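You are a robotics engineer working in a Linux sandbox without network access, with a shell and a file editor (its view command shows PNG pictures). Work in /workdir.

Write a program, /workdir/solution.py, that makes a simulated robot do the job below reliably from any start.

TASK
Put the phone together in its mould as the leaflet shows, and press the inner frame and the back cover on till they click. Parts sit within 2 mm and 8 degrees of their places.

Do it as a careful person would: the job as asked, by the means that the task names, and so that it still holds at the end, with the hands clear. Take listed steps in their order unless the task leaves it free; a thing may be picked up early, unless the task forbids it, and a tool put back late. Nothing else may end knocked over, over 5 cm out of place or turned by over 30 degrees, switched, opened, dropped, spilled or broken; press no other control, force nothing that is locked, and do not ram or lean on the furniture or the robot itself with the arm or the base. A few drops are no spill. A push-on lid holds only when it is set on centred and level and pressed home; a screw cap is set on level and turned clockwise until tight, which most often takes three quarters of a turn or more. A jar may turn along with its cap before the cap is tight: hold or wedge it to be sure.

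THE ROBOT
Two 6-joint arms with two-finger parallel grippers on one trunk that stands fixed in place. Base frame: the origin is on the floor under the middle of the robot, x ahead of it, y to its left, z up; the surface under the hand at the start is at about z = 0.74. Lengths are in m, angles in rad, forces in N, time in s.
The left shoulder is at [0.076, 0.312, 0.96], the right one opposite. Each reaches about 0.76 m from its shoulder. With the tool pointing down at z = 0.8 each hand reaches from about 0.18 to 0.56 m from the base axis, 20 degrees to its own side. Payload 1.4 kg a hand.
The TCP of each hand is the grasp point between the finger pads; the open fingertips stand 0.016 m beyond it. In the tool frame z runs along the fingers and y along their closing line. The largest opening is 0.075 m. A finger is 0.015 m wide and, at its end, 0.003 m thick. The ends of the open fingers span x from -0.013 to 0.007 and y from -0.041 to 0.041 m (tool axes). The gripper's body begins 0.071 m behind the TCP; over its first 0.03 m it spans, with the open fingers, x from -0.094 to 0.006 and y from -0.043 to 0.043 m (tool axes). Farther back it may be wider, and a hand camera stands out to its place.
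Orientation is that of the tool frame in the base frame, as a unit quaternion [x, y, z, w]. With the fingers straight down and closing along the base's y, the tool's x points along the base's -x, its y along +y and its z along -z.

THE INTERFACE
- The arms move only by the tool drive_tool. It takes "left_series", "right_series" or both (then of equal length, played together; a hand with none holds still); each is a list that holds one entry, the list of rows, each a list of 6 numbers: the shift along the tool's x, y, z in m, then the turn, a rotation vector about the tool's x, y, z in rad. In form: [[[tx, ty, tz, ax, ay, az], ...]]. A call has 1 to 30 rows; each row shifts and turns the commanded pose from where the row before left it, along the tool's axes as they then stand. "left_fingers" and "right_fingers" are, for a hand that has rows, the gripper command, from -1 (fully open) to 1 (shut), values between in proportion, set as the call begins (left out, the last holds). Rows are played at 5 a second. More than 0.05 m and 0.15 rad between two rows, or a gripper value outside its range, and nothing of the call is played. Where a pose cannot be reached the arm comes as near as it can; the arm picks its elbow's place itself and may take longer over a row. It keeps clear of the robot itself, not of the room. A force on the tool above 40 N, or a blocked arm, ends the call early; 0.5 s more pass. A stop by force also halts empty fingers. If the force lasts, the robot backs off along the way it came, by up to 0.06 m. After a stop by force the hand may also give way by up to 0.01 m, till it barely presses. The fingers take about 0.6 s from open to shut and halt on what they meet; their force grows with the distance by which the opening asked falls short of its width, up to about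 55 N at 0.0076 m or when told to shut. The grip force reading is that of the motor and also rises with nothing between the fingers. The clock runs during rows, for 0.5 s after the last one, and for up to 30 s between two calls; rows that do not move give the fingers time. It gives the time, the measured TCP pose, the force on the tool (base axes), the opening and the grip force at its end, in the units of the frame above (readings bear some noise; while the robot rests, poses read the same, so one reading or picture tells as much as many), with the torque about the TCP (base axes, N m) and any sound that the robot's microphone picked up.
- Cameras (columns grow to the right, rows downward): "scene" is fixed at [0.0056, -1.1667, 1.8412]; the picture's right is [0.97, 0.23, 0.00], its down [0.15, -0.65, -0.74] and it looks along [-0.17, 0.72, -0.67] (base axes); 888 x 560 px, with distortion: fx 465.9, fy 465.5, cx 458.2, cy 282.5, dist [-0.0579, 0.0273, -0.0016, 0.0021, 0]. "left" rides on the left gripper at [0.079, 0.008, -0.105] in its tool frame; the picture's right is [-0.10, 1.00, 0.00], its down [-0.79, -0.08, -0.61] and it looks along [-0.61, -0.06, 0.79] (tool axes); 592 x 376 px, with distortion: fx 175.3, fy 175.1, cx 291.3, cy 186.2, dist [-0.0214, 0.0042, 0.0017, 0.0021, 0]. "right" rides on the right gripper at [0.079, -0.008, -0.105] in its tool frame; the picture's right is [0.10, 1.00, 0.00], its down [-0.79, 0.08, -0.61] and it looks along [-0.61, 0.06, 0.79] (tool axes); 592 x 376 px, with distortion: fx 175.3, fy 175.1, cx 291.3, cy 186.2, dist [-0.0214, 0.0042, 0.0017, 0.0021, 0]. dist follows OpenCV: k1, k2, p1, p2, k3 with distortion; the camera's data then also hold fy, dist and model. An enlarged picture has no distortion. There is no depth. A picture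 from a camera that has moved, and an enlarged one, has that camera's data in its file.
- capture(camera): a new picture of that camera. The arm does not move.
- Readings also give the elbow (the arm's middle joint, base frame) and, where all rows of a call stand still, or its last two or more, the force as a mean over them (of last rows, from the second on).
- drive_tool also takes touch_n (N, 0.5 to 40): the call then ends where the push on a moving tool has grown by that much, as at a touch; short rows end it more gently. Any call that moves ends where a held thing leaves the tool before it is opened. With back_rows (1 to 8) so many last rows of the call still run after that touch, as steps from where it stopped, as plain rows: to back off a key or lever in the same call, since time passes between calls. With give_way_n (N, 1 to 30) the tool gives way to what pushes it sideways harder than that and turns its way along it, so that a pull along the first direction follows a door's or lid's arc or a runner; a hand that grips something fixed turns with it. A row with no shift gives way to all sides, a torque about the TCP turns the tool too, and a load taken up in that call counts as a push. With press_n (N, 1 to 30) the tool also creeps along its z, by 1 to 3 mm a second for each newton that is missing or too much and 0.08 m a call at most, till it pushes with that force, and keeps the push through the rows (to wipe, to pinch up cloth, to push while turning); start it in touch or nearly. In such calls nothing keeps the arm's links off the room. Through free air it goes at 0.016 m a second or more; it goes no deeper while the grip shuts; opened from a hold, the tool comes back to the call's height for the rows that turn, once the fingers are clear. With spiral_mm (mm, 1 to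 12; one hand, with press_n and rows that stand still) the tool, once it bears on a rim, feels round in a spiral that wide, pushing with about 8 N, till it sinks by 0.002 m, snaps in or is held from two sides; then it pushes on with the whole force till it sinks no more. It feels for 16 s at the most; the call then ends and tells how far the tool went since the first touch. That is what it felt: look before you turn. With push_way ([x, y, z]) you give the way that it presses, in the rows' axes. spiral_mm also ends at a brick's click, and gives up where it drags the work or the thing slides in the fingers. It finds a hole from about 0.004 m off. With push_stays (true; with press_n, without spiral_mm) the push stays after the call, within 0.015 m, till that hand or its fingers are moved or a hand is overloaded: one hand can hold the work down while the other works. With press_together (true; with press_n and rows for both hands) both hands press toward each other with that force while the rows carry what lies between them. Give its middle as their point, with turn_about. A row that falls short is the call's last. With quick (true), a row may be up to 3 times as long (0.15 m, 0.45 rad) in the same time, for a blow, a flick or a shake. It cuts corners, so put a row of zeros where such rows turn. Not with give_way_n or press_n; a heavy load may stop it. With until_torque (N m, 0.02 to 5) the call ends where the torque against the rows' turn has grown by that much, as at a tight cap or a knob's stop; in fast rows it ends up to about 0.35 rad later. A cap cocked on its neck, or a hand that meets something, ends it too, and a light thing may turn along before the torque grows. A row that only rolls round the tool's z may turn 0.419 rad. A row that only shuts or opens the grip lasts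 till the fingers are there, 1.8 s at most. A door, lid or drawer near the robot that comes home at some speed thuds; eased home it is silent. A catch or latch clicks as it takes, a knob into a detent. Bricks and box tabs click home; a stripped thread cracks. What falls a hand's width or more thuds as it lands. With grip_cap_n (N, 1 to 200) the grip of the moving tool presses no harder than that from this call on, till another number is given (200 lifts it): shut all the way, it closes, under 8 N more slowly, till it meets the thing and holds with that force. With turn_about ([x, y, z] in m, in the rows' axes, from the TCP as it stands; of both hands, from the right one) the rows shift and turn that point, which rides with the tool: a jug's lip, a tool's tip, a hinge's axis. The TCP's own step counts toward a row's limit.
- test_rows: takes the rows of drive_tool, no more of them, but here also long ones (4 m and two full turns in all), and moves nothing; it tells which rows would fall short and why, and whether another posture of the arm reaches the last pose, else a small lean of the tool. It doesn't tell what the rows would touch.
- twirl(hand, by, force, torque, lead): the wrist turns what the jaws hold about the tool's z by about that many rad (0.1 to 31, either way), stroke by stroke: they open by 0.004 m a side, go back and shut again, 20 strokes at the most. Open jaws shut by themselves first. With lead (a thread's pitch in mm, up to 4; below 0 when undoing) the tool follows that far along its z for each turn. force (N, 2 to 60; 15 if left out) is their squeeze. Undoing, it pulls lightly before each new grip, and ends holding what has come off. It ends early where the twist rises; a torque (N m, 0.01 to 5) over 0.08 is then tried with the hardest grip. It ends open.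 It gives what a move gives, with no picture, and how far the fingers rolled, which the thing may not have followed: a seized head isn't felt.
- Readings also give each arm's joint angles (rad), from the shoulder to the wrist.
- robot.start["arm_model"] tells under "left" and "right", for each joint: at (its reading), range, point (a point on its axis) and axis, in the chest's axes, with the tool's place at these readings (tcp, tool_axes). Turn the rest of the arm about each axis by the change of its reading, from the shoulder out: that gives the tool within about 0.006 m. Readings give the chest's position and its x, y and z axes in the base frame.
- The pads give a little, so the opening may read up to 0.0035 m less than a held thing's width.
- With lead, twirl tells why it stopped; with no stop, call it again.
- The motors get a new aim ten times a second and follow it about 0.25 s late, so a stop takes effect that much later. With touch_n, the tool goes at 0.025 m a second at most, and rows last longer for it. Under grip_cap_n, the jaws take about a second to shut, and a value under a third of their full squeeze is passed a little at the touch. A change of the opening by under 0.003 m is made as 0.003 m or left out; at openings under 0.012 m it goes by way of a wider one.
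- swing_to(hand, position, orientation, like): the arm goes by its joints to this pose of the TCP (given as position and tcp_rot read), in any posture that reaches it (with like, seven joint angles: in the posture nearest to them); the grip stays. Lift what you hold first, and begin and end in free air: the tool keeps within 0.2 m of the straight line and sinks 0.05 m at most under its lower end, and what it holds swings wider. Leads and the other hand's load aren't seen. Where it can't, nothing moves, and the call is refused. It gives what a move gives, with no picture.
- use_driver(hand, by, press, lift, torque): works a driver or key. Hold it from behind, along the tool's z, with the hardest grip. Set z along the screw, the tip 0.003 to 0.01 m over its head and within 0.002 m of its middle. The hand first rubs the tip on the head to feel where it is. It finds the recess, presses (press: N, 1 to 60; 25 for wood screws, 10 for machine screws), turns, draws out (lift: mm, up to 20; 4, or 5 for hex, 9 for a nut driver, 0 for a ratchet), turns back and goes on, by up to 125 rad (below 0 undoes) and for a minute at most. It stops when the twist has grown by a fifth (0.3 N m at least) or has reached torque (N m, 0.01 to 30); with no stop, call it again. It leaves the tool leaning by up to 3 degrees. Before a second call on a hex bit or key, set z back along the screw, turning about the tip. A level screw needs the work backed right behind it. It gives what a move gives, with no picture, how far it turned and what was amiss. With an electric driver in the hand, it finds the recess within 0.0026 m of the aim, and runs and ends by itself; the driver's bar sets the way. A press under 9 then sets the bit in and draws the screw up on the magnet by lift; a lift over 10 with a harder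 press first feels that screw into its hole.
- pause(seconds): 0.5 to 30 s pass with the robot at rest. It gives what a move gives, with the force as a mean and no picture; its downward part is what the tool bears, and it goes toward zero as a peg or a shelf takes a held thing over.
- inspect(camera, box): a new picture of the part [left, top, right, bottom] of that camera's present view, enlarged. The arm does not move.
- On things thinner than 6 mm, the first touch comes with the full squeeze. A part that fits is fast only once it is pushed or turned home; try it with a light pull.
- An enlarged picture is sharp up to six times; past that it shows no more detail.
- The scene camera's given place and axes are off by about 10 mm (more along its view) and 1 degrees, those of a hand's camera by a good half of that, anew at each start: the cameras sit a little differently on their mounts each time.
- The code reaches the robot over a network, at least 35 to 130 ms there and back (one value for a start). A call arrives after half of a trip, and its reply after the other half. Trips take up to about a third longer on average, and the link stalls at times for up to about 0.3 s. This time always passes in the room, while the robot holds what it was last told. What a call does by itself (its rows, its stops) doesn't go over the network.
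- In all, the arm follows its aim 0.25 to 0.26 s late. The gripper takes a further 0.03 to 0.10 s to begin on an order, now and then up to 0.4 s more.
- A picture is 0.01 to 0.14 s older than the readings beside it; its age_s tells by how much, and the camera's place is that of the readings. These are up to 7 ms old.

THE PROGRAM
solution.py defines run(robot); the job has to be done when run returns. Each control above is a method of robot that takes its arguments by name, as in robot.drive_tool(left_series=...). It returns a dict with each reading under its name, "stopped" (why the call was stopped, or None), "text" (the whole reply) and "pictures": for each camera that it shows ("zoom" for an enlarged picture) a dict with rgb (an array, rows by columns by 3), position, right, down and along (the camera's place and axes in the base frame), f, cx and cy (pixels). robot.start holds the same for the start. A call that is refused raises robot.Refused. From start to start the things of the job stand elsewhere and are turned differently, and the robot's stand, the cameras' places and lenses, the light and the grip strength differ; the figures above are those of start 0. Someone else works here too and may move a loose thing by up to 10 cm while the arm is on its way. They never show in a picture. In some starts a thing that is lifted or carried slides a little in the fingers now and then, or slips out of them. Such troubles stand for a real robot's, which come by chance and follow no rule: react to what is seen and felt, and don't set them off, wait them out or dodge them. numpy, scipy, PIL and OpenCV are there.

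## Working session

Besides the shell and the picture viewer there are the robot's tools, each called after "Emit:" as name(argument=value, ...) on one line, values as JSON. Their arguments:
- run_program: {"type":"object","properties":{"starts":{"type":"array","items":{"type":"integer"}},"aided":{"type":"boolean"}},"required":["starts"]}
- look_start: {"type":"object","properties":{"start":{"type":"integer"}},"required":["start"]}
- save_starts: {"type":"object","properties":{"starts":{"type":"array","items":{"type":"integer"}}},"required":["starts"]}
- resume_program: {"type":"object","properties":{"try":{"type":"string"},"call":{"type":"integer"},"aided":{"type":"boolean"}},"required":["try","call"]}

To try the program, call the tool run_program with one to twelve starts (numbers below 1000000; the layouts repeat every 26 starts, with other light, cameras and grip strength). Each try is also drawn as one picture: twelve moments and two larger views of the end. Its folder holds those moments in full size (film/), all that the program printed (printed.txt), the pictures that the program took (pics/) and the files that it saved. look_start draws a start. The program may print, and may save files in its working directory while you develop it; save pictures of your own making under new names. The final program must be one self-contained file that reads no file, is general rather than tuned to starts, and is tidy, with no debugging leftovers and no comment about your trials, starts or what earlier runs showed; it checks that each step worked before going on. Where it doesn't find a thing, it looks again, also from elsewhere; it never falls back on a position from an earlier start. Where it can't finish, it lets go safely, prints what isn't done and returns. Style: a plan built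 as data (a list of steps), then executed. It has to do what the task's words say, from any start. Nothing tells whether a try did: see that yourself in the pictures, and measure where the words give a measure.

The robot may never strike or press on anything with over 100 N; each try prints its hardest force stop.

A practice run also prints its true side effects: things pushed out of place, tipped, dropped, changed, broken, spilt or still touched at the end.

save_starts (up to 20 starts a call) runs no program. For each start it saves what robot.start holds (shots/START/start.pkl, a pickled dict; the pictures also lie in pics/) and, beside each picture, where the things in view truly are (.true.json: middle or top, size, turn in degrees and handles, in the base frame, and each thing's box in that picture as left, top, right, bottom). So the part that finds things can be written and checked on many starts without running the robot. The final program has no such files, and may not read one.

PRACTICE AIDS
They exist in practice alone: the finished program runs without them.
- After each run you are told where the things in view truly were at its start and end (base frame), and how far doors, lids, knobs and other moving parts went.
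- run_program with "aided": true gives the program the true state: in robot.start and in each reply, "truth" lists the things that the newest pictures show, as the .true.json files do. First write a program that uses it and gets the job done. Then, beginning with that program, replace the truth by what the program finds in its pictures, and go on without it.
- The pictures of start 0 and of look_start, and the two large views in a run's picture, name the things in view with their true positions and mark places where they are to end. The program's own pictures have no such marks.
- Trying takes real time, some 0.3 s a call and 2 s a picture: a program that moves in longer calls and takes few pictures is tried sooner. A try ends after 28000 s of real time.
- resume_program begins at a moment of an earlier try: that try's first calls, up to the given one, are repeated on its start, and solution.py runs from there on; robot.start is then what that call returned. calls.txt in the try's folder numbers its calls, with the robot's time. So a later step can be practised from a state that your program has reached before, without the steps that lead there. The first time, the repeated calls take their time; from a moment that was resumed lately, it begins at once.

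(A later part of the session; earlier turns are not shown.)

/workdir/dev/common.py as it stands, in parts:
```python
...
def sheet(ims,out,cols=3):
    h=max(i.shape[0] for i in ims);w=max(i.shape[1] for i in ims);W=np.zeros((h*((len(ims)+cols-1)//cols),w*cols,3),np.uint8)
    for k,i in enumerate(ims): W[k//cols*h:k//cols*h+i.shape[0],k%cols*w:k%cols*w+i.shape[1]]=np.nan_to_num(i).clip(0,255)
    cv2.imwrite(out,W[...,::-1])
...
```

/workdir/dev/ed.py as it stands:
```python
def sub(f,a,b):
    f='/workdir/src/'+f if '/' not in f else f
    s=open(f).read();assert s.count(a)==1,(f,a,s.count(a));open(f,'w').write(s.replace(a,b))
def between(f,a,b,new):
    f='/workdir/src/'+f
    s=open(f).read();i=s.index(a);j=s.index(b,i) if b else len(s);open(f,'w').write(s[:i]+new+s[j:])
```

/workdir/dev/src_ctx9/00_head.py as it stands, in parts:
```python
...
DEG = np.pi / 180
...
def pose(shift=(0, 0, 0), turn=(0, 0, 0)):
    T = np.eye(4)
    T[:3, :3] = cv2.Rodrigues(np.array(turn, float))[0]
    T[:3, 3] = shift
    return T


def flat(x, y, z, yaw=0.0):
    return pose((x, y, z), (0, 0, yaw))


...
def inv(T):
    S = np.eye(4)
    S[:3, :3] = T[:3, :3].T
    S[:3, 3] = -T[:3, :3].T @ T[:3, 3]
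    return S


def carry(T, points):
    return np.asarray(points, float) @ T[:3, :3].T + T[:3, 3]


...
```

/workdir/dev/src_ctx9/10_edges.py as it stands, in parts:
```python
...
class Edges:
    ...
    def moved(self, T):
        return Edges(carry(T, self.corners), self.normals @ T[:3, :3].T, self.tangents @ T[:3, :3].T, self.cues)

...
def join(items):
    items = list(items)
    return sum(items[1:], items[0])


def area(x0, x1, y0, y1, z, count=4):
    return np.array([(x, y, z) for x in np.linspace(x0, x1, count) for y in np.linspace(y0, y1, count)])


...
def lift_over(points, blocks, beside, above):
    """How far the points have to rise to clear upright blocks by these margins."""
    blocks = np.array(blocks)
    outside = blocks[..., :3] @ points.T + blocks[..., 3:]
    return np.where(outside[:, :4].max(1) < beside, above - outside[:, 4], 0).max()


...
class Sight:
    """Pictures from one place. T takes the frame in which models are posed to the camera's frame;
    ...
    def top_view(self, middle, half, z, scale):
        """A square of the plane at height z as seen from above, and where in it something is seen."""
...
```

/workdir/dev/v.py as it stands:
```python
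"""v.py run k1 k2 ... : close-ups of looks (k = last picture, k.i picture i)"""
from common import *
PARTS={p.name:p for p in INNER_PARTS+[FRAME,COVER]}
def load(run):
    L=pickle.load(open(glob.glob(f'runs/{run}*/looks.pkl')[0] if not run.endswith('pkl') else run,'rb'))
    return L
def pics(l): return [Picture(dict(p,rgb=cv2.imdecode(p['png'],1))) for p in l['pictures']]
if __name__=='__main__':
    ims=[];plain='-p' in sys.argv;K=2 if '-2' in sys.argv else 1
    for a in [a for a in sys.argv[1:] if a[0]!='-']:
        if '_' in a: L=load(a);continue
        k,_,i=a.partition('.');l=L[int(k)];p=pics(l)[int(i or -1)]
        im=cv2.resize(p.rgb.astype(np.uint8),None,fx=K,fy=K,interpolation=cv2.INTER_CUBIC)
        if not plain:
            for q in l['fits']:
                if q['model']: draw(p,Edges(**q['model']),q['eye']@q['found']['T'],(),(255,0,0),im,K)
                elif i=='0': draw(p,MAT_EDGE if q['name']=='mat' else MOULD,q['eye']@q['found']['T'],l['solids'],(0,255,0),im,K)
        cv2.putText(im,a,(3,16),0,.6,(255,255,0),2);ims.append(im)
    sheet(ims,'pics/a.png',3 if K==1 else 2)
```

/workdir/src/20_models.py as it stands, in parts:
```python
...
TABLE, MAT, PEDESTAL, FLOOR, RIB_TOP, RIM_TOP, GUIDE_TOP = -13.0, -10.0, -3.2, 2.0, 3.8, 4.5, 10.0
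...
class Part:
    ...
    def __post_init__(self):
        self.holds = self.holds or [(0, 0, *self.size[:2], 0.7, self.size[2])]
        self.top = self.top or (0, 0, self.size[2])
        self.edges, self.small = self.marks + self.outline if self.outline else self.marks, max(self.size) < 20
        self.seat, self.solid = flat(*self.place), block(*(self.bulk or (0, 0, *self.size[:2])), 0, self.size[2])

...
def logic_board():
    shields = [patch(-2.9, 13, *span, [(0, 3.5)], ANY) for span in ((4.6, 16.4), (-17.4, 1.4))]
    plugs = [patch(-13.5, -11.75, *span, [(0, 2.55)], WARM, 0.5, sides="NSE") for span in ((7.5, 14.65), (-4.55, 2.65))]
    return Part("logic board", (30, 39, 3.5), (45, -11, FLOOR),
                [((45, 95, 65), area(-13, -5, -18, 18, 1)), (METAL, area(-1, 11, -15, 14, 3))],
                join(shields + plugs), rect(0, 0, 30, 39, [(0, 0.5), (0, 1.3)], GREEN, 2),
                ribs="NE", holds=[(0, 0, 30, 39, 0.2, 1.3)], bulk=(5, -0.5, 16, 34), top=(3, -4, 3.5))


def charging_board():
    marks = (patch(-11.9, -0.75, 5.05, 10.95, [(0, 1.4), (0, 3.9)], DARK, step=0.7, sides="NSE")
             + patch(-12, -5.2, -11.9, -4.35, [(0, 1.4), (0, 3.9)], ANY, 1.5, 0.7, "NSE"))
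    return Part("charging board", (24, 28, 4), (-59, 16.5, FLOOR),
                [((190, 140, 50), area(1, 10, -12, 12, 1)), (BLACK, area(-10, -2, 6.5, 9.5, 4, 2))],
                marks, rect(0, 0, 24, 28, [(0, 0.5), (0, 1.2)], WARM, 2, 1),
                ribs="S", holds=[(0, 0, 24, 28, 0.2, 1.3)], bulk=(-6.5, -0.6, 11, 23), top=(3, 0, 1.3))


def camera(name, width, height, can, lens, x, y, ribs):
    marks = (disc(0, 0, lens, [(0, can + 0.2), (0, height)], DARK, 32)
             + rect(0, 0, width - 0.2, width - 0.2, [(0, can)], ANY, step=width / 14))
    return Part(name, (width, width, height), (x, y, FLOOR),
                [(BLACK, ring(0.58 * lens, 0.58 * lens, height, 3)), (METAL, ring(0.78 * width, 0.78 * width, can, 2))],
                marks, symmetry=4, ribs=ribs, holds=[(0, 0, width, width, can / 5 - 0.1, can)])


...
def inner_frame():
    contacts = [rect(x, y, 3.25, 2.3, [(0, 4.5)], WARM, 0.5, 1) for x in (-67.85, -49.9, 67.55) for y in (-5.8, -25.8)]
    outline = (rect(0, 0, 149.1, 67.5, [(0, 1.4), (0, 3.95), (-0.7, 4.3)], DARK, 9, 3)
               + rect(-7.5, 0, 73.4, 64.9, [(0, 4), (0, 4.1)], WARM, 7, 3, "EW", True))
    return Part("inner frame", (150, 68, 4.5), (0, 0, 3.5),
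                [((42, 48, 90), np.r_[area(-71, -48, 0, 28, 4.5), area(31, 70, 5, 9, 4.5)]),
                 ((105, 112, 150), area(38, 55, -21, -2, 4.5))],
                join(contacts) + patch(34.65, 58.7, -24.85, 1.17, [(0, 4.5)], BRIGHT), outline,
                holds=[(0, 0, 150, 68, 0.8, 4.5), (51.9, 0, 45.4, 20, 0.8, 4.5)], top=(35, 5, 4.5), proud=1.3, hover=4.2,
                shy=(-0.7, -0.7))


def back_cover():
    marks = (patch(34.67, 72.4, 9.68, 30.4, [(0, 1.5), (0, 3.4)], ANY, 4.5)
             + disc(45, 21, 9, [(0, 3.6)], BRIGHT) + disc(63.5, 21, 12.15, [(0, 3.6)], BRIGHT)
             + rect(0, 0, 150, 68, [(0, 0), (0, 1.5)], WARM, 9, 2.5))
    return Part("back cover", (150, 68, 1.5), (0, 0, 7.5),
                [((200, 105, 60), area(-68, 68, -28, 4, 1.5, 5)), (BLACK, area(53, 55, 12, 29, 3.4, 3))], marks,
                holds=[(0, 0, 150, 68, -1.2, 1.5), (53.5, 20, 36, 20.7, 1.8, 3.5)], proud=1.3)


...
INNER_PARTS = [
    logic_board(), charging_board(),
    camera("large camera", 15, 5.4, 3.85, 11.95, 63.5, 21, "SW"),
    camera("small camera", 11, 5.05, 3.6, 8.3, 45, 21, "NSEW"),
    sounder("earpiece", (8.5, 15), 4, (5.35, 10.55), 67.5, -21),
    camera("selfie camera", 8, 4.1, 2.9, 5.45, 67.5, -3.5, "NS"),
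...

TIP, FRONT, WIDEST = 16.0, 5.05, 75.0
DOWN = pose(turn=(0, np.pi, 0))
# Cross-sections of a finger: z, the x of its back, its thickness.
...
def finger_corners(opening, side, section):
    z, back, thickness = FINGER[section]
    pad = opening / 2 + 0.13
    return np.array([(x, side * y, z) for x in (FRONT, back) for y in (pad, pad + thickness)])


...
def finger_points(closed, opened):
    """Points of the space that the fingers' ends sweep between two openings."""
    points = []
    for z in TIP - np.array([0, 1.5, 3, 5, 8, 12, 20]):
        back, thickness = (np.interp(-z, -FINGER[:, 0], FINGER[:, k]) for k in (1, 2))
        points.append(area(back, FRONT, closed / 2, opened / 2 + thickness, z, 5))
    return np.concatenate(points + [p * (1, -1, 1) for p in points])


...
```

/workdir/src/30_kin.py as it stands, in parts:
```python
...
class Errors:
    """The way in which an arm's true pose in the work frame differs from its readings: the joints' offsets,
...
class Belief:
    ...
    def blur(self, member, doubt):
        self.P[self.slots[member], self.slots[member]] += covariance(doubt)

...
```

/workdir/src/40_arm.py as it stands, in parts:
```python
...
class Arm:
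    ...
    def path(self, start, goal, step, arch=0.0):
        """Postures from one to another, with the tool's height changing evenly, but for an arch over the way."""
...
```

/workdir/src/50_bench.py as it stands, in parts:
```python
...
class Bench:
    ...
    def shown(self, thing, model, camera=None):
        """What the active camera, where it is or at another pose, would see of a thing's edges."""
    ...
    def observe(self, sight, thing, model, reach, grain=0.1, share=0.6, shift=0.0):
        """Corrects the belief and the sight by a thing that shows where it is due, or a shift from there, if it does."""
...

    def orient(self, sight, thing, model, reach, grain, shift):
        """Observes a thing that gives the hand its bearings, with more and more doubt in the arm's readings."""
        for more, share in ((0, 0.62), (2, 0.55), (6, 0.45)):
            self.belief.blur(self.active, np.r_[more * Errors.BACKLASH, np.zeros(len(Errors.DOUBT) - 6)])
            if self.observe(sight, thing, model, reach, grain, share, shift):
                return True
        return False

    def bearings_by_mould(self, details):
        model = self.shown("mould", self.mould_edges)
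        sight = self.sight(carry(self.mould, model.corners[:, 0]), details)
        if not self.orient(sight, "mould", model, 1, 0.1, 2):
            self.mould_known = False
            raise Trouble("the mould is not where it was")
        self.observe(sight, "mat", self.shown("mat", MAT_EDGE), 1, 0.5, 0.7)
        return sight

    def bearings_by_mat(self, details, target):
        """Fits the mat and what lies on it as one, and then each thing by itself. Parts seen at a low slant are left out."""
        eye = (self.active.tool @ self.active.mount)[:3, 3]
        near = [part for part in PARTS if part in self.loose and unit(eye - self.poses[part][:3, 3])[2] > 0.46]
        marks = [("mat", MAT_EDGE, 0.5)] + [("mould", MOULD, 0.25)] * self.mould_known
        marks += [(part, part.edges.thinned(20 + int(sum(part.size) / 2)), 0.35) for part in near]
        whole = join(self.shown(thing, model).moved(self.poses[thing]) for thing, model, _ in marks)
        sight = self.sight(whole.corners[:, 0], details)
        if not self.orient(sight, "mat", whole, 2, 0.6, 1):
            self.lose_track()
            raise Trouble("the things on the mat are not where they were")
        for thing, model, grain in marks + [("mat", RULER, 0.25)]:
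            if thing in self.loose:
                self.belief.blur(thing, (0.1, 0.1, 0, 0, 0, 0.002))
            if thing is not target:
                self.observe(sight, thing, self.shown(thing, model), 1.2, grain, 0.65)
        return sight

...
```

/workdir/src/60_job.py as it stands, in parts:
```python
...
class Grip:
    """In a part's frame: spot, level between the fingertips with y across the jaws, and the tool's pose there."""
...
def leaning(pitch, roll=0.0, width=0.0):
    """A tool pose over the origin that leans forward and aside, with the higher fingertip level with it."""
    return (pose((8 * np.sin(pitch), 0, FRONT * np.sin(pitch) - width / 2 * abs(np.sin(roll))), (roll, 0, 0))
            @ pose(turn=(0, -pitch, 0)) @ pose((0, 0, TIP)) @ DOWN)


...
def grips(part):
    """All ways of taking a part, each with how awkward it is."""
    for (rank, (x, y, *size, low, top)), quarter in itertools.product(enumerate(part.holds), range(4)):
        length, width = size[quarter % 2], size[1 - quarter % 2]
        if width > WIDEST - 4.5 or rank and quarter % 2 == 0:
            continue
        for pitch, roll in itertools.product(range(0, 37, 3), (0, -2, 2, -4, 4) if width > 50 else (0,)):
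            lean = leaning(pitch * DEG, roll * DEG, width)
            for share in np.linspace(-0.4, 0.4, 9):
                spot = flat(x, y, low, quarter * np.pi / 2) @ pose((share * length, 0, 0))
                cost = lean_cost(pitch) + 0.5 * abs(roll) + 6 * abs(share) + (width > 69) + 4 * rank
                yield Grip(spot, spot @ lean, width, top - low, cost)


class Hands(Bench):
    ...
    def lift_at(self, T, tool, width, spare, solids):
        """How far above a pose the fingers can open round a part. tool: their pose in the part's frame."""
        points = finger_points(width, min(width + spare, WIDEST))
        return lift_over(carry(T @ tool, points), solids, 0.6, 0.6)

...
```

View /workdir/pics/a.png

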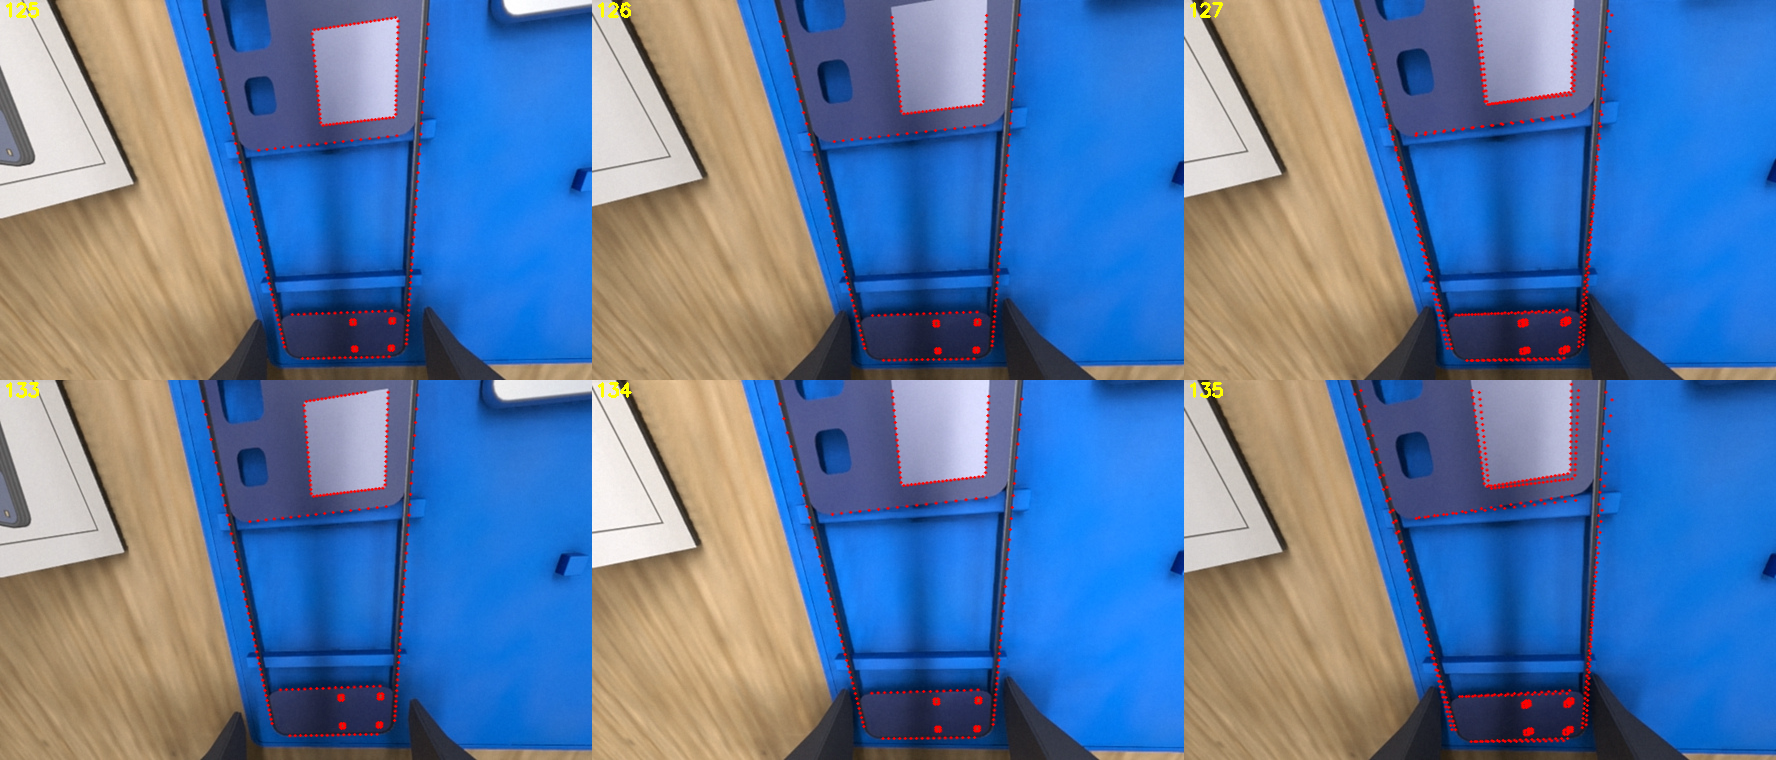

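```bash
cd /workdir; python3 dev/plan.py 4 0 6 9 3 > /tmp/p_old.txt 2>&1; cat > /tmp/e.py <<'E'
import sys; sys.path.insert(0,'dev')
from ed import *
M='20_models.py';B='50_bench.py';J='60_job.py'
sub(M,'TIP, FRONT, WIDEST = 16.0, 5.05, 75.0\n','TIP, WIDEST = 16.0, 75.0\nFACE, FRONT, BACK = 5.05, 7.0, -8.0    # the x of a finger\'s front as it is seen, and of its pad\'s two edges\n')
sub(M,'for x in (FRONT, back) for y','for x in (FACE, back) for y')
sub(M,'area(back, FRONT, closed','area(min(back, BACK), FRONT, closed')
sub(M,'[(0, 0, *self.size[:2], 0.7, self.size[2])]','[(0, 0, *self.size[:2], 0.4, self.size[2])]')
sub(M,'(0, 0, 30, 39, 0.2, 1.3)','(0, 0, 30, 39, -0.2, 1.3)')
sub(M,'(0, 0, 24, 28, 0.2, 1.3)','(0, 0, 24, 28, -0.2, 1.3)')
sub(M,'can / 5 - 0.1, can','can / 5 - 0.35, can')
sub(M,'(51.9, 0, 45.4, 20, 0.8, 4.5)','(51.9, 0, 45.4, 20, 0, 4.5)')
sub(M,'[(0, 0, 150, 68, -1.2, 1.5), (53.5, 20, 36, 20.7, 1.8, 3.5)]','[(0, 0, 150, 68, -1.5, 1.5), (53.5, 17.5, 36, 5, 1.7, 3.5)]')
sub(J,'return lift_over(carry(T @ tool, points), solids, 0.6, 0.6)','return lift_over(carry(T @ tool, points), solids, 0.6, 0.3)')
between(B,'    def orient(self','    def bearings_by_mould','''    def orient(self, sight, thing, models, reach, grain, shift):
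        """Observes a thing that gives the hand its bearings, by one of its models, with more and more doubt in the arm's readings."""
        for more, share in ((0, 0.62), (2, 0.55), (6, 0.45)):
            self.belief.blur(self.active, np.r_[more * Errors.BACKLASH, np.zeros(len(Errors.DOUBT) - 6)])
            if any(self.observe(sight, thing, model, reach, grain, share, shift) for model in models):
                return True
        return False

''')
sub(B,'self.orient(sight, "mould", model, 1, 0.1, 2)','self.orient(sight, "mould", [model], 1, 0.1, 2)')
sub(B,'''        whole = join(self.shown(thing, model).moved(self.poses[thing]) for thing, model, _ in marks)
        sight = self.sight(whole.corners[:, 0], details)
        if not self.orient(sight, "mat", whole, 2, 0.6, 1):
''','''        models = [self.shown(thing, model).moved(self.poses[thing]) for thing, model, _ in marks]
        sight = self.sight(join(models).corners[:, 0], details)
        if not self.orient(sight, "mat", [join(models), join(models[:1 + self.mould_known])], 2, 0.6, 1):
''')
sub(B,'[2] > 0.46]','[2] > 0.6]')
E
python3 /tmp/e.py; python3 dev/plan.py 4 0 6 9 3 > /tmp/p_new.txt 2>&1; paste -d'\n' /tmp/p_old.txt /tmp/p_new.txt | sed 's/ cpu.*//'
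```

```text
start 4 (393, -65, -90)
start 4 (393, -65, -90)
  logic board     r q  90 xy   0.0   0.0 z 0.2 roll  0 pitch   0 hover 2.2 cost 5.6 elbow 2.06 1.64
  logic board     r q  90 xy   0.0   0.0 z -0.2 roll  0 pitch   0 hover 2.3 cost 5.7 elbow 2.06 1.64
  charging board  l q  90 xy  -0.0 -11.2 z 0.2 roll -0 pitch   6 hover 2.9 cost 10.1 elbow 1.91 1.24
  charging board  l q  90 xy  -0.0 -11.2 z -0.2 roll -0 pitch   6 hover 3.0 cost 10.2 elbow 1.91 1.24
  large camera    r q   0 xy   0.0   0.0 z 0.7 roll  0 pitch   0 hover 2.4 cost 5.6 elbow 2.00 1.84
  large camera    r q   0 xy   0.0   0.0 z 0.4 roll  0 pitch   0 hover 2.4 cost 5.6 elbow 2.00 1.84
  small camera    r q 180 xy   0.0   0.0 z 0.6 roll  0 pitch   0 hover 2.2 cost 5.4 elbow 1.99 1.56
  small camera    r q 180 xy   0.0   0.0 z 0.4 roll  0 pitch   0 hover 2.2 cost 5.4 elbow 1.99 1.56
  earpiece        r q 180 xy   0.0   0.0 z 0.7 roll  0 pitch   0 hover 2.4 cost 5.1 elbow 2.37 1.84
  earpiece        r q 180 xy   0.0   0.0 z 0.4 roll  0 pitch   0 hover 2.4 cost 5.1 elbow 2.37 1.84
  selfie camera   r q 180 xy   0.0   0.0 z 0.5 roll  0 pitch   3 hover 2.2 cost 5.2 elbow 2.23 1.79
  selfie camera   r q   0 xy   0.0   0.0 z 0.2 roll  0 pitch   0 hover 2.6 cost 5.4 elbow 2.24 1.97
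  motor           l q  90 xy   0.0   0.0 z 0.7 roll  0 pitch   3 hover 2.2 cost 7.1 elbow 1.52 1.22
  motor           l q  90 xy   0.0   0.0 z 0.4 roll  0 pitch   3 hover 2.2 cost 7.1 elbow 1.52 1.22
  loudspeaker     l q   0 xy   9.6   0.0 z 0.7 roll  0 pitch   9 hover 2.4 cost 9.1 elbow 2.06 1.41
  loudspeaker     l q   0 xy   9.6   0.0 z 0.4 roll  0 pitch   6 hover 3.9 cost 10.4 elbow 2.02 1.34
  battery         r q 180 xy   0.0   0.0 z 0.7 roll  0 pitch   6 hover 2.4 cost 8.1 elbow 0.88 1.57
  battery         r q 180 xy   0.0   0.0 z 0.4 roll  0 pitch   6 hover 2.4 cost 8.1 elbow 0.88 1.57
  inner frame     l q   0 xy   0.0   0.0 z 0.8 roll  0 pitch  12 hover 4.2 cost 11.3 elbow 1.12 1.08
  inner frame     l q   0 xy   0.0   0.0 z 0.8 roll  0 pitch  12 hover 4.2 cost 11.3 elbow 1.11 1.08
  back cover      r q 180 xy   0.0   0.0 z -1.2 roll  0 pitch   0 hover 2.3 cost 6.5 elbow 1.35 1.49
  back cover      r q 180 xy   0.0   0.0 z -1.5 roll  0 pitch   0 hover 2.3 cost 6.5 elbow 1.35 1.49
start 0 (443, 85, -90)
start 0 (443, 85, -90)
  logic board     l q  90 xy   0.0   0.0 z 0.2 roll -0 pitch   9 hover 2.2 cost 8.2 elbow 1.03 1.33
  logic board     l q  90 xy   0.0   0.0 z -0.2 roll -0 pitch   9 hover 2.3 cost 8.3 elbow 1.03 1.33
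  charging board  l q   0 xy   9.6   0.0 z 0.2 roll  0 pitch   0 hover 2.9 cost 8.9 elbow 1.99 1.38
  charging board  l q  90 xy  -0.0 -11.2 z -0.2 roll  0 pitch   3 hover 3.0 cost 9.2 elbow 1.95 1.41
  large camera    l q   0 xy   0.0   0.0 z 0.7 roll  0 pitch  18 hover 2.4 cost 10.2 elbow 0.97 1.23
  large camera    l q   0 xy   0.0   0.0 z 0.4 roll  0 pitch  18 hover 2.4 cost 10.1 elbow 0.97 1.23
  small camera    r q  90 xy   0.0   0.0 z 0.6 roll -0 pitch  18 hover 2.2 cost 10.2 elbow 1.72 0.95
  small camera    r q  90 xy   0.0   0.0 z 0.4 roll -0 pitch  18 hover 2.2 cost 10.2 elbow 1.72 0.95
  earpiece        r q 180 xy   0.0   0.0 z 0.7 roll  0 pitch   9 hover 2.4 cost 7.6 elbow 1.95 1.11
  earpiece        r q 180 xy   0.0   0.0 z 0.4 roll  0 pitch   9 hover 2.4 cost 7.6 elbow 1.95 1.11
  selfie camera   r q 180 xy   0.0   0.0 z 0.5 roll  0 pitch   9 hover 2.2 cost 8.1 elbow 1.77 0.99
  selfie camera   r q 180 xy   0.0   0.0 z 0.2 roll  0 pitch  15 hover 2.2 cost 8.3 elbow 1.83 1.15
  motor           l q  90 xy   0.0   0.0 z 0.7 roll  0 pitch   3 hover 2.2 cost 6.4 elbow 1.56 1.47
  motor           l q  90 xy   0.0   0.0 z 0.4 roll  0 pitch   3 hover 2.2 cost 6.4 elbow 1.56 1.47
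  loudspeaker     l q   0 xy   9.6   0.0 z 0.7 roll  0 pitch   9 hover 2.4 cost 8.6 elbow 2.07 1.71
  loudspeaker     l q   0 xy   9.6   0.0 z 0.4 roll  0 pitch   6 hover 3.9 cost 9.8 elbow 2.06 1.67
  battery         l q 180 xy -28.0   0.0 z 0.7 roll  0 pitch   0 hover 2.4 cost 9.6 elbow 0.88 1.67
  battery         l q 180 xy -28.0   0.0 z 0.4 roll  0 pitch   0 hover 2.4 cost 9.6 elbow 0.88 1.67
  inner frame     l q 180 xy   0.0   0.0 z 0.8 roll  0 pitch   0 hover 4.2 cost 9.3 elbow 1.09 1.59
  inner frame     l q 180 xy   0.0   0.0 z 0.8 roll  0 pitch   0 hover 4.2 cost 9.3 elbow 1.09 1.59
  back cover      r q 180 xy  45.0  -0.0 z -1.2 roll  0 pitch  21 hover 2.3 cost 13.4 elbow 0.88 1.15
  back cover      r q 180 xy  45.0  -0.0 z -1.5 roll  0 pitch  21 hover 2.3 cost 13.4 elbow 0.88 1.15
start 6 (493, 85, -90)
start 6 (493, 85, -90)
  logic board     l q  90 xy   0.0   0.0 z 0.2 roll -0 pitch  18 hover 2.2 cost 10.2 elbow 0.95 1.27
  logic board     l q  90 xy   0.0   0.0 z -0.2 roll -0 pitch  18 hover 2.3 cost 10.3 elbow 0.95 1.27
  charging board  l q  90 xy  -0.0 -11.2 z 0.2 roll -0 pitch   9 hover 2.9 cost 10.2 elbow 1.83 1.24
  charging board  l q  90 xy  -0.0 -11.2 z -0.2 roll -0 pitch   9 hover 3.0 cost 10.3 elbow 1.83 1.24
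  large camera    l q   0 xy   0.0   0.0 z 0.7 roll  0 pitch  30 hover 2.4 cost 13.8 elbow 0.93 1.07
  large camera    l q   0 xy   0.0   0.0 z 0.4 roll  0 pitch  30 hover 2.4 cost 13.8 elbow 0.93 1.07
  small camera    r q  90 xy   0.0   0.0 z 0.6 roll -0 pitch  27 hover 2.2 cost 12.9 elbow 1.66 0.87
  small camera    r q  90 xy   0.0   0.0 z 0.4 roll -0 pitch  27 hover 2.2 cost 12.9 elbow 1.66 0.87
  earpiece        r q 180 xy   0.0   0.0 z 0.7 roll  0 pitch  18 hover 2.4 cost 9.9 elbow 1.83 0.97
  earpiece        r q 180 xy   0.0   0.0 z 0.4 roll  0 pitch  18 hover 2.4 cost 9.9 elbow 1.83 0.97
  selfie camera   r q  90 xy   0.0   0.0 z 0.5 roll  0 pitch  21 hover 2.6 cost 10.6 elbow 1.78 1.01
  selfie camera   r q  90 xy   0.0   0.0 z 0.2 roll  0 pitch  21 hover 2.6 cost 10.5 elbow 1.78 1.01
  motor           l q  90 xy   0.0   0.0 z 0.7 roll -0 pitch   9 hover 2.2 cost 7.6 elbow 1.40 1.31
  motor           l q  90 xy   0.0   0.0 z 0.4 roll -0 pitch   9 hover 2.2 cost 7.6 elbow 1.40 1.31
  loudspeaker     l q   0 xy   9.6   0.0 z 0.7 roll  0 pitch   9 hover 2.4 cost 9.3 elbow 1.82 1.42
  loudspeaker     l q   0 xy   9.6   0.0 z 0.4 roll  0 pitch   6 hover 3.9 cost 10.5 elbow 1.80 1.39
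  battery         l q  90 xy   0.0   0.0 z 0.7 roll  0 pitch  30 hover 2.2 cost 13.1 elbow 0.93 1.70
  battery         l q  90 xy   0.0   0.0 z 0.4 roll  0 pitch  30 hover 2.2 cost 13.1 elbow 0.93 1.70
  inner frame     l q  90 xy  51.9   0.0 z 0.8 roll  0 pitch  21 hover 4.2 cost 16.7 elbow 0.92 1.25
  inner frame     l q  90 xy  51.9   0.0 z 0.3 roll  0 pitch  21 hover 4.2 cost 18.1 elbow 0.92 1.25
  back cover      r q  90 xy  53.5  20.0 z 1.8 roll  0 pitch  30 hover 2.2 cost 18.1 elbow 0.91 1.04
  back cover      r q  90 xy  53.5  17.5 z 1.7 roll  0 pitch  30 hover 2.2 cost 17.9 elbow 0.94 1.06
start 9 (493, -15, -90)
start 9 (493, -15, -90)
  logic board     r q  90 xy   0.0   0.0 z 0.2 roll  0 pitch  12 hover 2.2 cost 8.1 elbow 1.75 1.17
  logic board     r q  90 xy   0.0   0.0 z -0.2 roll  0 pitch  12 hover 2.3 cost 8.2 elbow 1.75 1.17
  charging board  l q  90 xy  -0.0 -11.2 z 0.2 roll -0 pitch  15 hover 2.9 cost 12.0 elbow 1.79 1.07
  charging board  l q  90 xy  -0.0 -11.2 z -0.2 roll -0 pitch  15 hover 3.0 cost 12.1 elbow 1.79 1.07
  large camera    r q   0 xy   0.0   0.0 z 0.7 roll  0 pitch   0 hover 2.4 cost 8.1 elbow 1.37 1.09
  large camera    r q   0 xy   0.0   0.0 z 0.4 roll  0 pitch   0 hover 2.4 cost 8.0 elbow 1.37 1.09
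  small camera    r q   0 xy   0.0   0.0 z 0.6 roll  0 pitch   0 hover 2.2 cost 8.0 elbow 1.48 1.02
  small camera    r q   0 xy   0.0   0.0 z 0.4 roll  0 pitch   0 hover 2.2 cost 8.0 elbow 1.48 1.02
  earpiece        r q 180 xy   0.0   0.0 z 0.7 roll  0 pitch   3 hover 2.4 cost 6.9 elbow 1.86 1.15
  earpiece        r q 180 xy   0.0   0.0 z 0.4 roll  0 pitch   3 hover 2.4 cost 6.9 elbow 1.86 1.15
  selfie camera   r q   0 xy   0.0   0.0 z 0.5 roll  0 pitch   0 hover 2.6 cost 7.0 elbow 1.73 1.29
  selfie camera   r q   0 xy   0.0   0.0 z 0.2 roll  0 pitch   0 hover 2.6 cost 7.0 elbow 1.73 1.29
  motor           l q  90 xy   0.0   0.0 z 0.7 roll -0 pitch  15 hover 2.2 cost 9.0 elbow 1.38 1.15
  motor           l q  90 xy   0.0   0.0 z 0.4 roll -0 pitch  15 hover 2.2 cost 9.0 elbow 1.38 1.15
  loudspeaker     l q   0 xy   9.6   0.0 z 0.7 roll  0 pitch   9 hover 2.4 cost 10.5 elbow 1.70 1.04
  loudspeaker     l q   0 xy   9.6   0.0 z 0.4 roll  0 pitch  21 hover 2.5 cost 11.9 elbow 1.82 1.28
  battery         r q  90 xy   0.0   0.0 z 0.7 roll  0 pitch  36 hover 2.2 cost 16.2 elbow 0.85 1.52
  battery         r q  90 xy  -0.0  -5.6 z 0.4 roll  0 pitch  36 hover 2.2 cost 16.3 elbow 0.91 1.55
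  inner frame     l q  90 xy  51.9   0.0 z 0.8 roll  0 pitch  30 hover 4.2 cost 20.4 elbow 0.96 0.94
  inner frame     l q  90 xy  51.9   0.0 z 0.3 roll  0 pitch  30 hover 4.2 cost 21.8 elbow 0.96 0.94
  back cover      r q  90 xy  53.5  20.0 z 1.8 roll -0 pitch  24 hover 2.2 cost 15.4 elbow 0.93 1.35
  back cover      r q  90 xy  53.5  17.5 z 1.7 roll -0 pitch  24 hover 2.2 cost 15.3 elbow 0.95 1.37
start 3 (430, 338, -45)
start 3 (430, 338, -45)
  logic board     l q  90 xy   0.0   0.0 z 0.2 roll  0 pitch   0 hover 2.2 cost 6.5 elbow 1.23 1.55
  logic board     l q  90 xy   0.0   0.0 z -0.2 roll  0 pitch   0 hover 2.3 cost 6.6 elbow 1.23 1.55
  charging board  l q   0 xy   9.6   0.0 z 0.2 roll  0 pitch   0 hover 2.9 cost 8.0 elbow 2.34 1.81
  charging board  l q  90 xy  -0.0 -11.2 z -0.2 roll  0 pitch   0 hover 3.0 cost 8.1 elbow 2.29 1.82
  large camera    l q   0 xy   0.0   0.0 z 0.7 roll  0 pitch   6 hover 2.4 cost 7.5 elbow 1.06 1.44
  large camera    l q   0 xy   0.0   0.0 z 0.4 roll  0 pitch   6 hover 2.4 cost 7.5 elbow 1.06 1.44
  small camera    l q   0 xy   0.0   0.0 z 0.6 roll  0 pitch  15 hover 2.2 cost 8.7 elbow 0.89 1.69
  small camera    l q   0 xy   0.0   0.0 z 0.4 roll  0 pitch  15 hover 2.2 cost 8.7 elbow 0.89 1.69
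  earpiece        l q   0 xy  -1.7   0.0 z 0.7 roll  0 pitch   9 hover 2.7 cost 8.9 elbow 1.08 1.67
  earpiece        l q   0 xy   0.0   0.0 z 0.4 roll  0 pitch  21 hover 2.5 cost 8.8 elbow 1.43 1.88
  selfie camera   l q   0 xy   0.0   0.0 z 0.5 roll  0 pitch  12 hover 2.2 cost 7.9 elbow 1.00 1.65
  selfie camera   l q   0 xy   0.0   0.0 z 0.2 roll  0 pitch  12 hover 2.2 cost 7.9 elbow 1.00 1.65
  motor           l q  90 xy   0.0   0.0 z 0.7 roll  0 pitch   0 hover 2.2 cost 5.0 elbow 1.98 1.86
  motor           l q  90 xy   0.0   0.0 z 0.4 roll  0 pitch   0 hover 2.2 cost 5.0 elbow 1.98 1.86
  loudspeaker     l q   0 xy   9.6   0.0 z 0.7 roll  0 pitch   9 hover 2.4 cost 8.1 elbow 2.48 2.08
  loudspeaker     l q   0 xy   9.6   0.0 z 0.4 roll  0 pitch   6 hover 3.9 cost 9.2 elbow 2.46 2.04
  battery         l q   0 xy   0.0   0.0 z 0.7 roll  0 pitch   0 hover 2.4 cost 6.4 elbow 1.11 1.73
  battery         l q   0 xy   0.0   0.0 z 0.4 roll  0 pitch   0 hover 2.4 cost 6.4 elbow 1.11 1.73
  inner frame     l q   0 xy   0.0   0.0 z 0.8 roll  0 pitch   0 hover 4.2 cost 7.5 elbow 1.63 1.70
  inner frame     l q   0 xy   0.0   0.0 z 0.8 roll  0 pitch   0 hover 4.2 cost 7.5 elbow 1.63 1.70
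  back cover      l q   0 xy -30.0   0.0 z -1.2 roll  0 pitch  18 hover 2.3 cost 10.1 elbow 0.91 2.05
  back cover      l q   0 xy -30.0   0.0 z -1.5 roll  0 pitch  18 hover 2.3 cost 10.1 elbow 0.91 2.05
```

```bash
cd /workdir; cat > /tmp/e.py <<'E'
import sys; sys.path.insert(0,'dev')
from ed import *
M='20_models.py';B='50_bench.py';J='60_job.py'
sub(M,'[(0, 0, *self.size[:2], 0.4, self.size[2])]','[(0, 0, *self.size[:2], 0.7, self.size[2])]')
sub(M,'(0, 0, 30, 39, -0.2, 1.3)','(0, 0, 30, 39, 0.2, 1.3)')
sub(M,'(0, 0, 24, 28, -0.2, 1.3)','(0, 0, 24, 28, 0.2, 1.3)')
sub(M,'can / 5 - 0.35, can','can / 5 - 0.1, can')
sub(M,'(51.9, 0, 45.4, 20, 0, 4.5)','(51.9, 0, 45.4, 20, 0.35, 4.5)')
sub(M,'(0, 0, 150, 68, -1.5, 1.5)','(0, 0, 150, 68, -1.2, 1.5)')
sub(J,'''    """All ways of taking a part, each with how awkward it is."""''','''    """All ways of taking a part, each with how awkward it is. Where there is room, leaning fingers go deeper."""''')
sub(J,'''            lean = leaning(pitch * DEG, roll * DEG, width)
            for share in np.linspace(-0.4, 0.4, 9):
                spot = flat(x, y, low, quarter * np.pi / 2) @ pose((share * length, 0, 0))
''','''            lean, z = leaning(pitch * DEG, roll * DEG, width), low if rank else low - 2 * np.sin(pitch * DEG)
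            for share in np.arange(-4, 6 if 20 < length < 30 and pitch < 15 else 5) / 10:
                spot = flat(x, y, z, quarter * np.pi / 2) @ pose((share * length, 0, 0))
''')
sub(J,'yield Grip(spot, spot @ lean, width, top - low, cost)','yield Grip(spot, spot @ lean, width, top - z, cost)')
E
python3 /tmp/e.py; python3 dev/plan.py 4 0 6 9 3 > /tmp/p_new.txt 2>&1; paste -d'\n' /tmp/p_old.txt /tmp/p_new.txt | sed 's/ cpu.*//' | grep -E "start|board|loud|selfie|earp|large"
```

```text
start 4 (393, -65, -90)
start 4 (393, -65, -90)
  logic board     r q  90 xy   0.0   0.0 z 0.2 roll  0 pitch   0 hover 2.2 cost 5.6 elbow 2.06 1.64
  logic board     r q  90 xy   0.0   0.0 z 0.2 roll  0 pitch   0 hover 2.2 cost 5.6 elbow 2.06 1.64
  charging board  l q  90 xy  -0.0 -11.2 z 0.2 roll -0 pitch   6 hover 2.9 cost 10.1 elbow 1.91 1.24
  charging board  l q  90 xy  -0.0 -11.2 z 0.1 roll  0 pitch   3 hover 2.7 cost 9.9 elbow 1.85 1.16
  large camera    r q   0 xy   0.0   0.0 z 0.7 roll  0 pitch   0 hover 2.4 cost 5.6 elbow 2.00 1.84
  large camera    r q   0 xy   0.0   0.0 z 0.7 roll  0 pitch   0 hover 2.2 cost 5.4 elbow 2.00 1.84
  earpiece        r q 180 xy   0.0   0.0 z 0.7 roll  0 pitch   0 hover 2.4 cost 5.1 elbow 2.37 1.84
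  earpiece        r q 180 xy   0.0   0.0 z 0.7 roll  0 pitch   0 hover 2.2 cost 4.9 elbow 2.37 1.84
  selfie camera   r q 180 xy   0.0   0.0 z 0.5 roll  0 pitch   3 hover 2.2 cost 5.2 elbow 2.23 1.79
  selfie camera   r q   0 xy   0.0   0.0 z 0.5 roll  0 pitch   0 hover 2.3 cost 5.1 elbow 2.24 1.97
  loudspeaker     l q   0 xy   9.6   0.0 z 0.7 roll  0 pitch   9 hover 2.4 cost 9.1 elbow 2.06 1.41
  loudspeaker     l q   0 xy  12.0   0.0 z 0.5 roll  0 pitch   6 hover 2.3 cost 9.5 elbow 2.02 1.33
start 0 (443, 85, -90)
start 0 (443, 85, -90)
  logic board     l q  90 xy   0.0   0.0 z 0.2 roll -0 pitch   9 hover 2.2 cost 8.2 elbow 1.03 1.33
  logic board     l q  90 xy   0.0   0.0 z -0.1 roll -0 pitch   9 hover 2.2 cost 8.3 elbow 1.03 1.33
  charging board  l q   0 xy   9.6   0.0 z 0.2 roll  0 pitch   0 hover 2.9 cost 8.9 elbow 1.99 1.38
  charging board  l q  90 xy  -0.0 -11.2 z 0.2 roll  0 pitch   0 hover 2.6 cost 8.8 elbow 1.88 1.32
  large camera    l q   0 xy   0.0   0.0 z 0.7 roll  0 pitch  18 hover 2.4 cost 10.2 elbow 0.97 1.23
  large camera    l q   0 xy   0.0   0.0 z 0.1 roll  0 pitch  18 hover 2.7 cost 10.5 elbow 0.97 1.23
  earpiece        r q 180 xy   0.0   0.0 z 0.7 roll  0 pitch   9 hover 2.4 cost 7.6 elbow 1.95 1.11
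  earpiece        r q 180 xy   0.0   0.0 z 0.5 roll  0 pitch   6 hover 2.3 cost 7.6 elbow 1.91 1.03
  selfie camera   r q 180 xy   0.0   0.0 z 0.5 roll  0 pitch   9 hover 2.2 cost 8.1 elbow 1.77 0.99
  selfie camera   r q 180 xy   0.0   0.0 z -0.0 roll  0 pitch  15 hover 2.2 cost 8.3 elbow 1.83 1.15
  loudspeaker     l q   0 xy   9.6   0.0 z 0.7 roll  0 pitch   9 hover 2.4 cost 8.6 elbow 2.07 1.71
  loudspeaker     l q   0 xy  12.0   0.0 z 0.5 roll  0 pitch   6 hover 2.3 cost 8.8 elbow 2.06 1.67
start 6 (493, 85, -90)
start 6 (493, 85, -90)
  logic board     l q  90 xy   0.0   0.0 z 0.2 roll -0 pitch  18 hover 2.2 cost 10.2 elbow 0.95 1.27
  logic board     l q  90 xy   0.0   0.0 z -0.4 roll -0 pitch  18 hover 2.5 cost 10.5 elbow 0.95 1.27
  charging board  l q  90 xy  -0.0 -11.2 z 0.2 roll -0 pitch   9 hover 2.9 cost 10.2 elbow 1.83 1.24
  charging board  l q  90 xy  -0.0 -11.2 z -0.0 roll -0 pitch   6 hover 2.8 cost 10.1 elbow 1.75 1.14
  large camera    l q   0 xy   0.0   0.0 z 0.7 roll  0 pitch  30 hover 2.4 cost 13.8 elbow 0.93 1.07
  large camera    l q   0 xy   0.0   0.0 z -0.3 roll  0 pitch  30 hover 3.1 cost 14.5 elbow 0.93 1.07
  earpiece        r q 180 xy   0.0   0.0 z 0.7 roll  0 pitch  18 hover 2.4 cost 9.9 elbow 1.83 0.97
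  earpiece        r q 180 xy   0.0   0.0 z 0.2 roll  0 pitch  15 hover 2.6 cost 10.1 elbow 1.79 0.88
  selfie camera   r q  90 xy   0.0   0.0 z 0.5 roll  0 pitch  21 hover 2.6 cost 10.6 elbow 1.78 1.01
  selfie camera   r q  90 xy   0.0   0.0 z -0.1 roll -0 pitch  18 hover 2.9 cost 11.0 elbow 1.71 0.89
  loudspeaker     l q   0 xy   9.6   0.0 z 0.7 roll  0 pitch   9 hover 2.4 cost 9.3 elbow 1.82 1.42
  loudspeaker     l q   0 xy  12.0   0.0 z 0.5 roll  0 pitch   6 hover 2.3 cost 9.5 elbow 1.80 1.38
start 9 (493, -15, -90)
start 9 (493, -15, -90)
  logic board     r q  90 xy   0.0   0.0 z 0.2 roll  0 pitch  12 hover 2.2 cost 8.1 elbow 1.75 1.17
  logic board     r q   0 xy   0.0   0.0 z 0.2 roll  0 pitch   0 hover 2.6 cost 7.8 elbow 1.76 1.28
  charging board  l q  90 xy  -0.0 -11.2 z 0.2 roll -0 pitch  15 hover 2.9 cost 12.0 elbow 1.79 1.07
  charging board  l q  90 xy  -0.0 -11.2 z -0.3 roll -0 pitch  15 hover 3.1 cost 12.3 elbow 1.79 1.07
  large camera    r q   0 xy   0.0   0.0 z 0.7 roll  0 pitch   0 hover 2.4 cost 8.1 elbow 1.37 1.09
  large camera    r q   0 xy   0.0   0.0 z 0.7 roll  0 pitch   0 hover 2.2 cost 7.8 elbow 1.37 1.09
  earpiece        r q 180 xy   0.0   0.0 z 0.7 roll  0 pitch   3 hover 2.4 cost 6.9 elbow 1.86 1.15
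  earpiece        r q 180 xy   0.0   0.0 z 0.6 roll  0 pitch   3 hover 2.2 cost 6.7 elbow 1.86 1.15
  selfie camera   r q   0 xy   0.0   0.0 z 0.5 roll  0 pitch   0 hover 2.6 cost 7.0 elbow 1.73 1.29
  selfie camera   r q   0 xy   0.0   0.0 z 0.5 roll  0 pitch   0 hover 2.3 cost 6.7 elbow 1.73 1.29
  loudspeaker     l q   0 xy   9.6   0.0 z 0.7 roll  0 pitch   9 hover 2.4 cost 10.5 elbow 1.70 1.04
  loudspeaker     l q   0 xy  12.0   0.0 z 0.5 roll  0 pitch   6 hover 2.3 cost 11.2 elbow 1.66 0.95
start 3 (430, 338, -45)
start 3 (430, 338, -45)
  logic board     l q  90 xy   0.0   0.0 z 0.2 roll  0 pitch   0 hover 2.2 cost 6.5 elbow 1.23 1.55
  logic board     l q  90 xy   0.0   0.0 z 0.2 roll  0 pitch   0 hover 2.2 cost 6.5 elbow 1.23 1.55
  charging board  l q   0 xy   9.6   0.0 z 0.2 roll  0 pitch   0 hover 2.9 cost 8.0 elbow 2.34 1.81
  charging board  l q  90 xy  -0.0 -11.2 z 0.2 roll  0 pitch   0 hover 2.6 cost 7.7 elbow 2.29 1.82
  large camera    l q   0 xy   0.0   0.0 z 0.7 roll  0 pitch   6 hover 2.4 cost 7.5 elbow 1.06 1.44
  large camera    l q   0 xy   0.0   0.0 z 0.5 roll  0 pitch   6 hover 2.3 cost 7.4 elbow 1.06 1.44
  earpiece        l q   0 xy  -1.7   0.0 z 0.7 roll  0 pitch   9 hover 2.7 cost 8.9 elbow 1.08 1.67
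  earpiece        l q   0 xy  -2.5   0.0 z 0.5 roll  0 pitch   6 hover 2.3 cost 9.1 elbow 0.97 1.62
  selfie camera   l q   0 xy   0.0   0.0 z 0.5 roll  0 pitch  12 hover 2.2 cost 7.9 elbow 1.00 1.65
  selfie camera   l q   0 xy   0.0   0.0 z 0.1 roll  0 pitch  12 hover 2.2 cost 7.9 elbow 1.00 1.65
  loudspeaker     l q   0 xy   9.6   0.0 z 0.7 roll  0 pitch   9 hover 2.4 cost 8.1 elbow 2.48 2.08
  loudspeaker     l q   0 xy  12.0   0.0 z 0.5 roll  0 pitch   6 hover 2.3 cost 8.3 elbow 2.46 2.04
```

```bash
cd /workdir; cat > dev/st.py <<'E'
from common import *
from v import load,pics
L=load('047_start145')
ims=[]
for k,mid in ((104,(-165,-50)),(105,(175,-55))):
    l=L[k];S=Sight(pics(l),inv(l['tool']@l['mount']),l['solids']);print(S.eye)
    v,seen=S.top_view(np.array(mid,float),400,PEDESTAL,6)
    v=np.clip(v*1.5,0,255).astype(np.uint8)
    for p in INNER_PARTS:
        T=L[3]['loose'].get(p.name)
        if T is None: continue
        for f,c in ((1,(255,255,0)),(.75,(255,0,0))):
            P=carry(T,np.array([(-1,-1,0),(1,-1,0),(1,1,0),(-1,1,0)])*np.array(p.size)*f/2)[:,:2]
            cv2.polylines(v,[np.rint(((P-mid)*6+400)*16).astype(np.int32)],True,c,1,cv2.LINE_AA,4)
    ims.append(v[::-1].copy())
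sheet(ims,'pics/a.png',2)
E
python3 dev/st.py
```

```text
[-175.16 -113.52  266.75]
[ 198.86 -123.13  255.09]
```

View /workdir/pics/a.png

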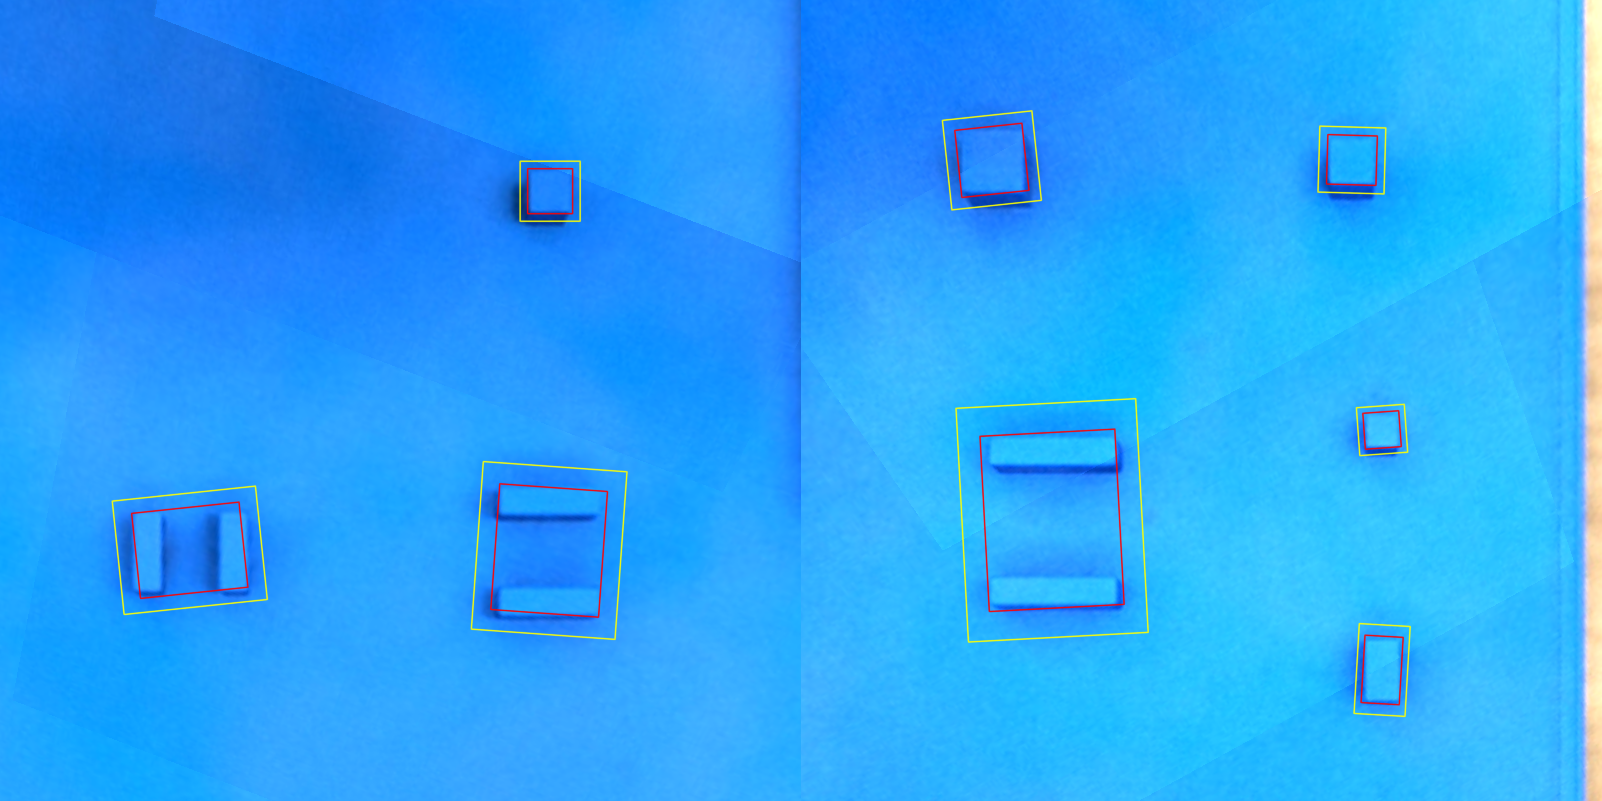

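```bash
cd /workdir; cat > /tmp/e.py <<'E'
import sys; sys.path.insert(0,'dev')
from ed import *
M='20_models.py';B='50_bench.py';J='60_job.py'
sub(M,'[(0, 0, *self.size[:2], 0.7, self.size[2])]','[(0, 0, *self.size[:2], 0.45, self.size[2])]')
sub(M,'(0, 0, 30, 39, 0.2, 1.3)','(0, 0, 30, 39, -0.35, 1.3)')
sub(M,'(0, 0, 24, 28, 0.2, 1.3)','(0, 0, 24, 28, -0.25, 1.3)')
sub(M,'can / 5 - 0.1, can','can / 5 - 0.3, can')
sub(M,'(0, 0, 150, 68, -1.2, 1.5)','(0, 0, 150, 68, -1.5, 1.5)')
sub(J,''' Where there is room, leaning fingers go deeper."""''','"""')
sub(J,'''lean, z = leaning(pitch * DEG, roll * DEG, width), low if rank else low - 2 * np.sin(pitch * DEG)''','lean = leaning(pitch * DEG, roll * DEG, width)')
sub(J,'flat(x, y, z, quarter * np.pi / 2) @ pose((share','flat(x, y, low, quarter * np.pi / 2) @ pose((share')
sub(J,'top - z, cost)','top - low, cost)')
E
python3 /tmp/e.py; python3 dev/build.py
```

```text
96526
```

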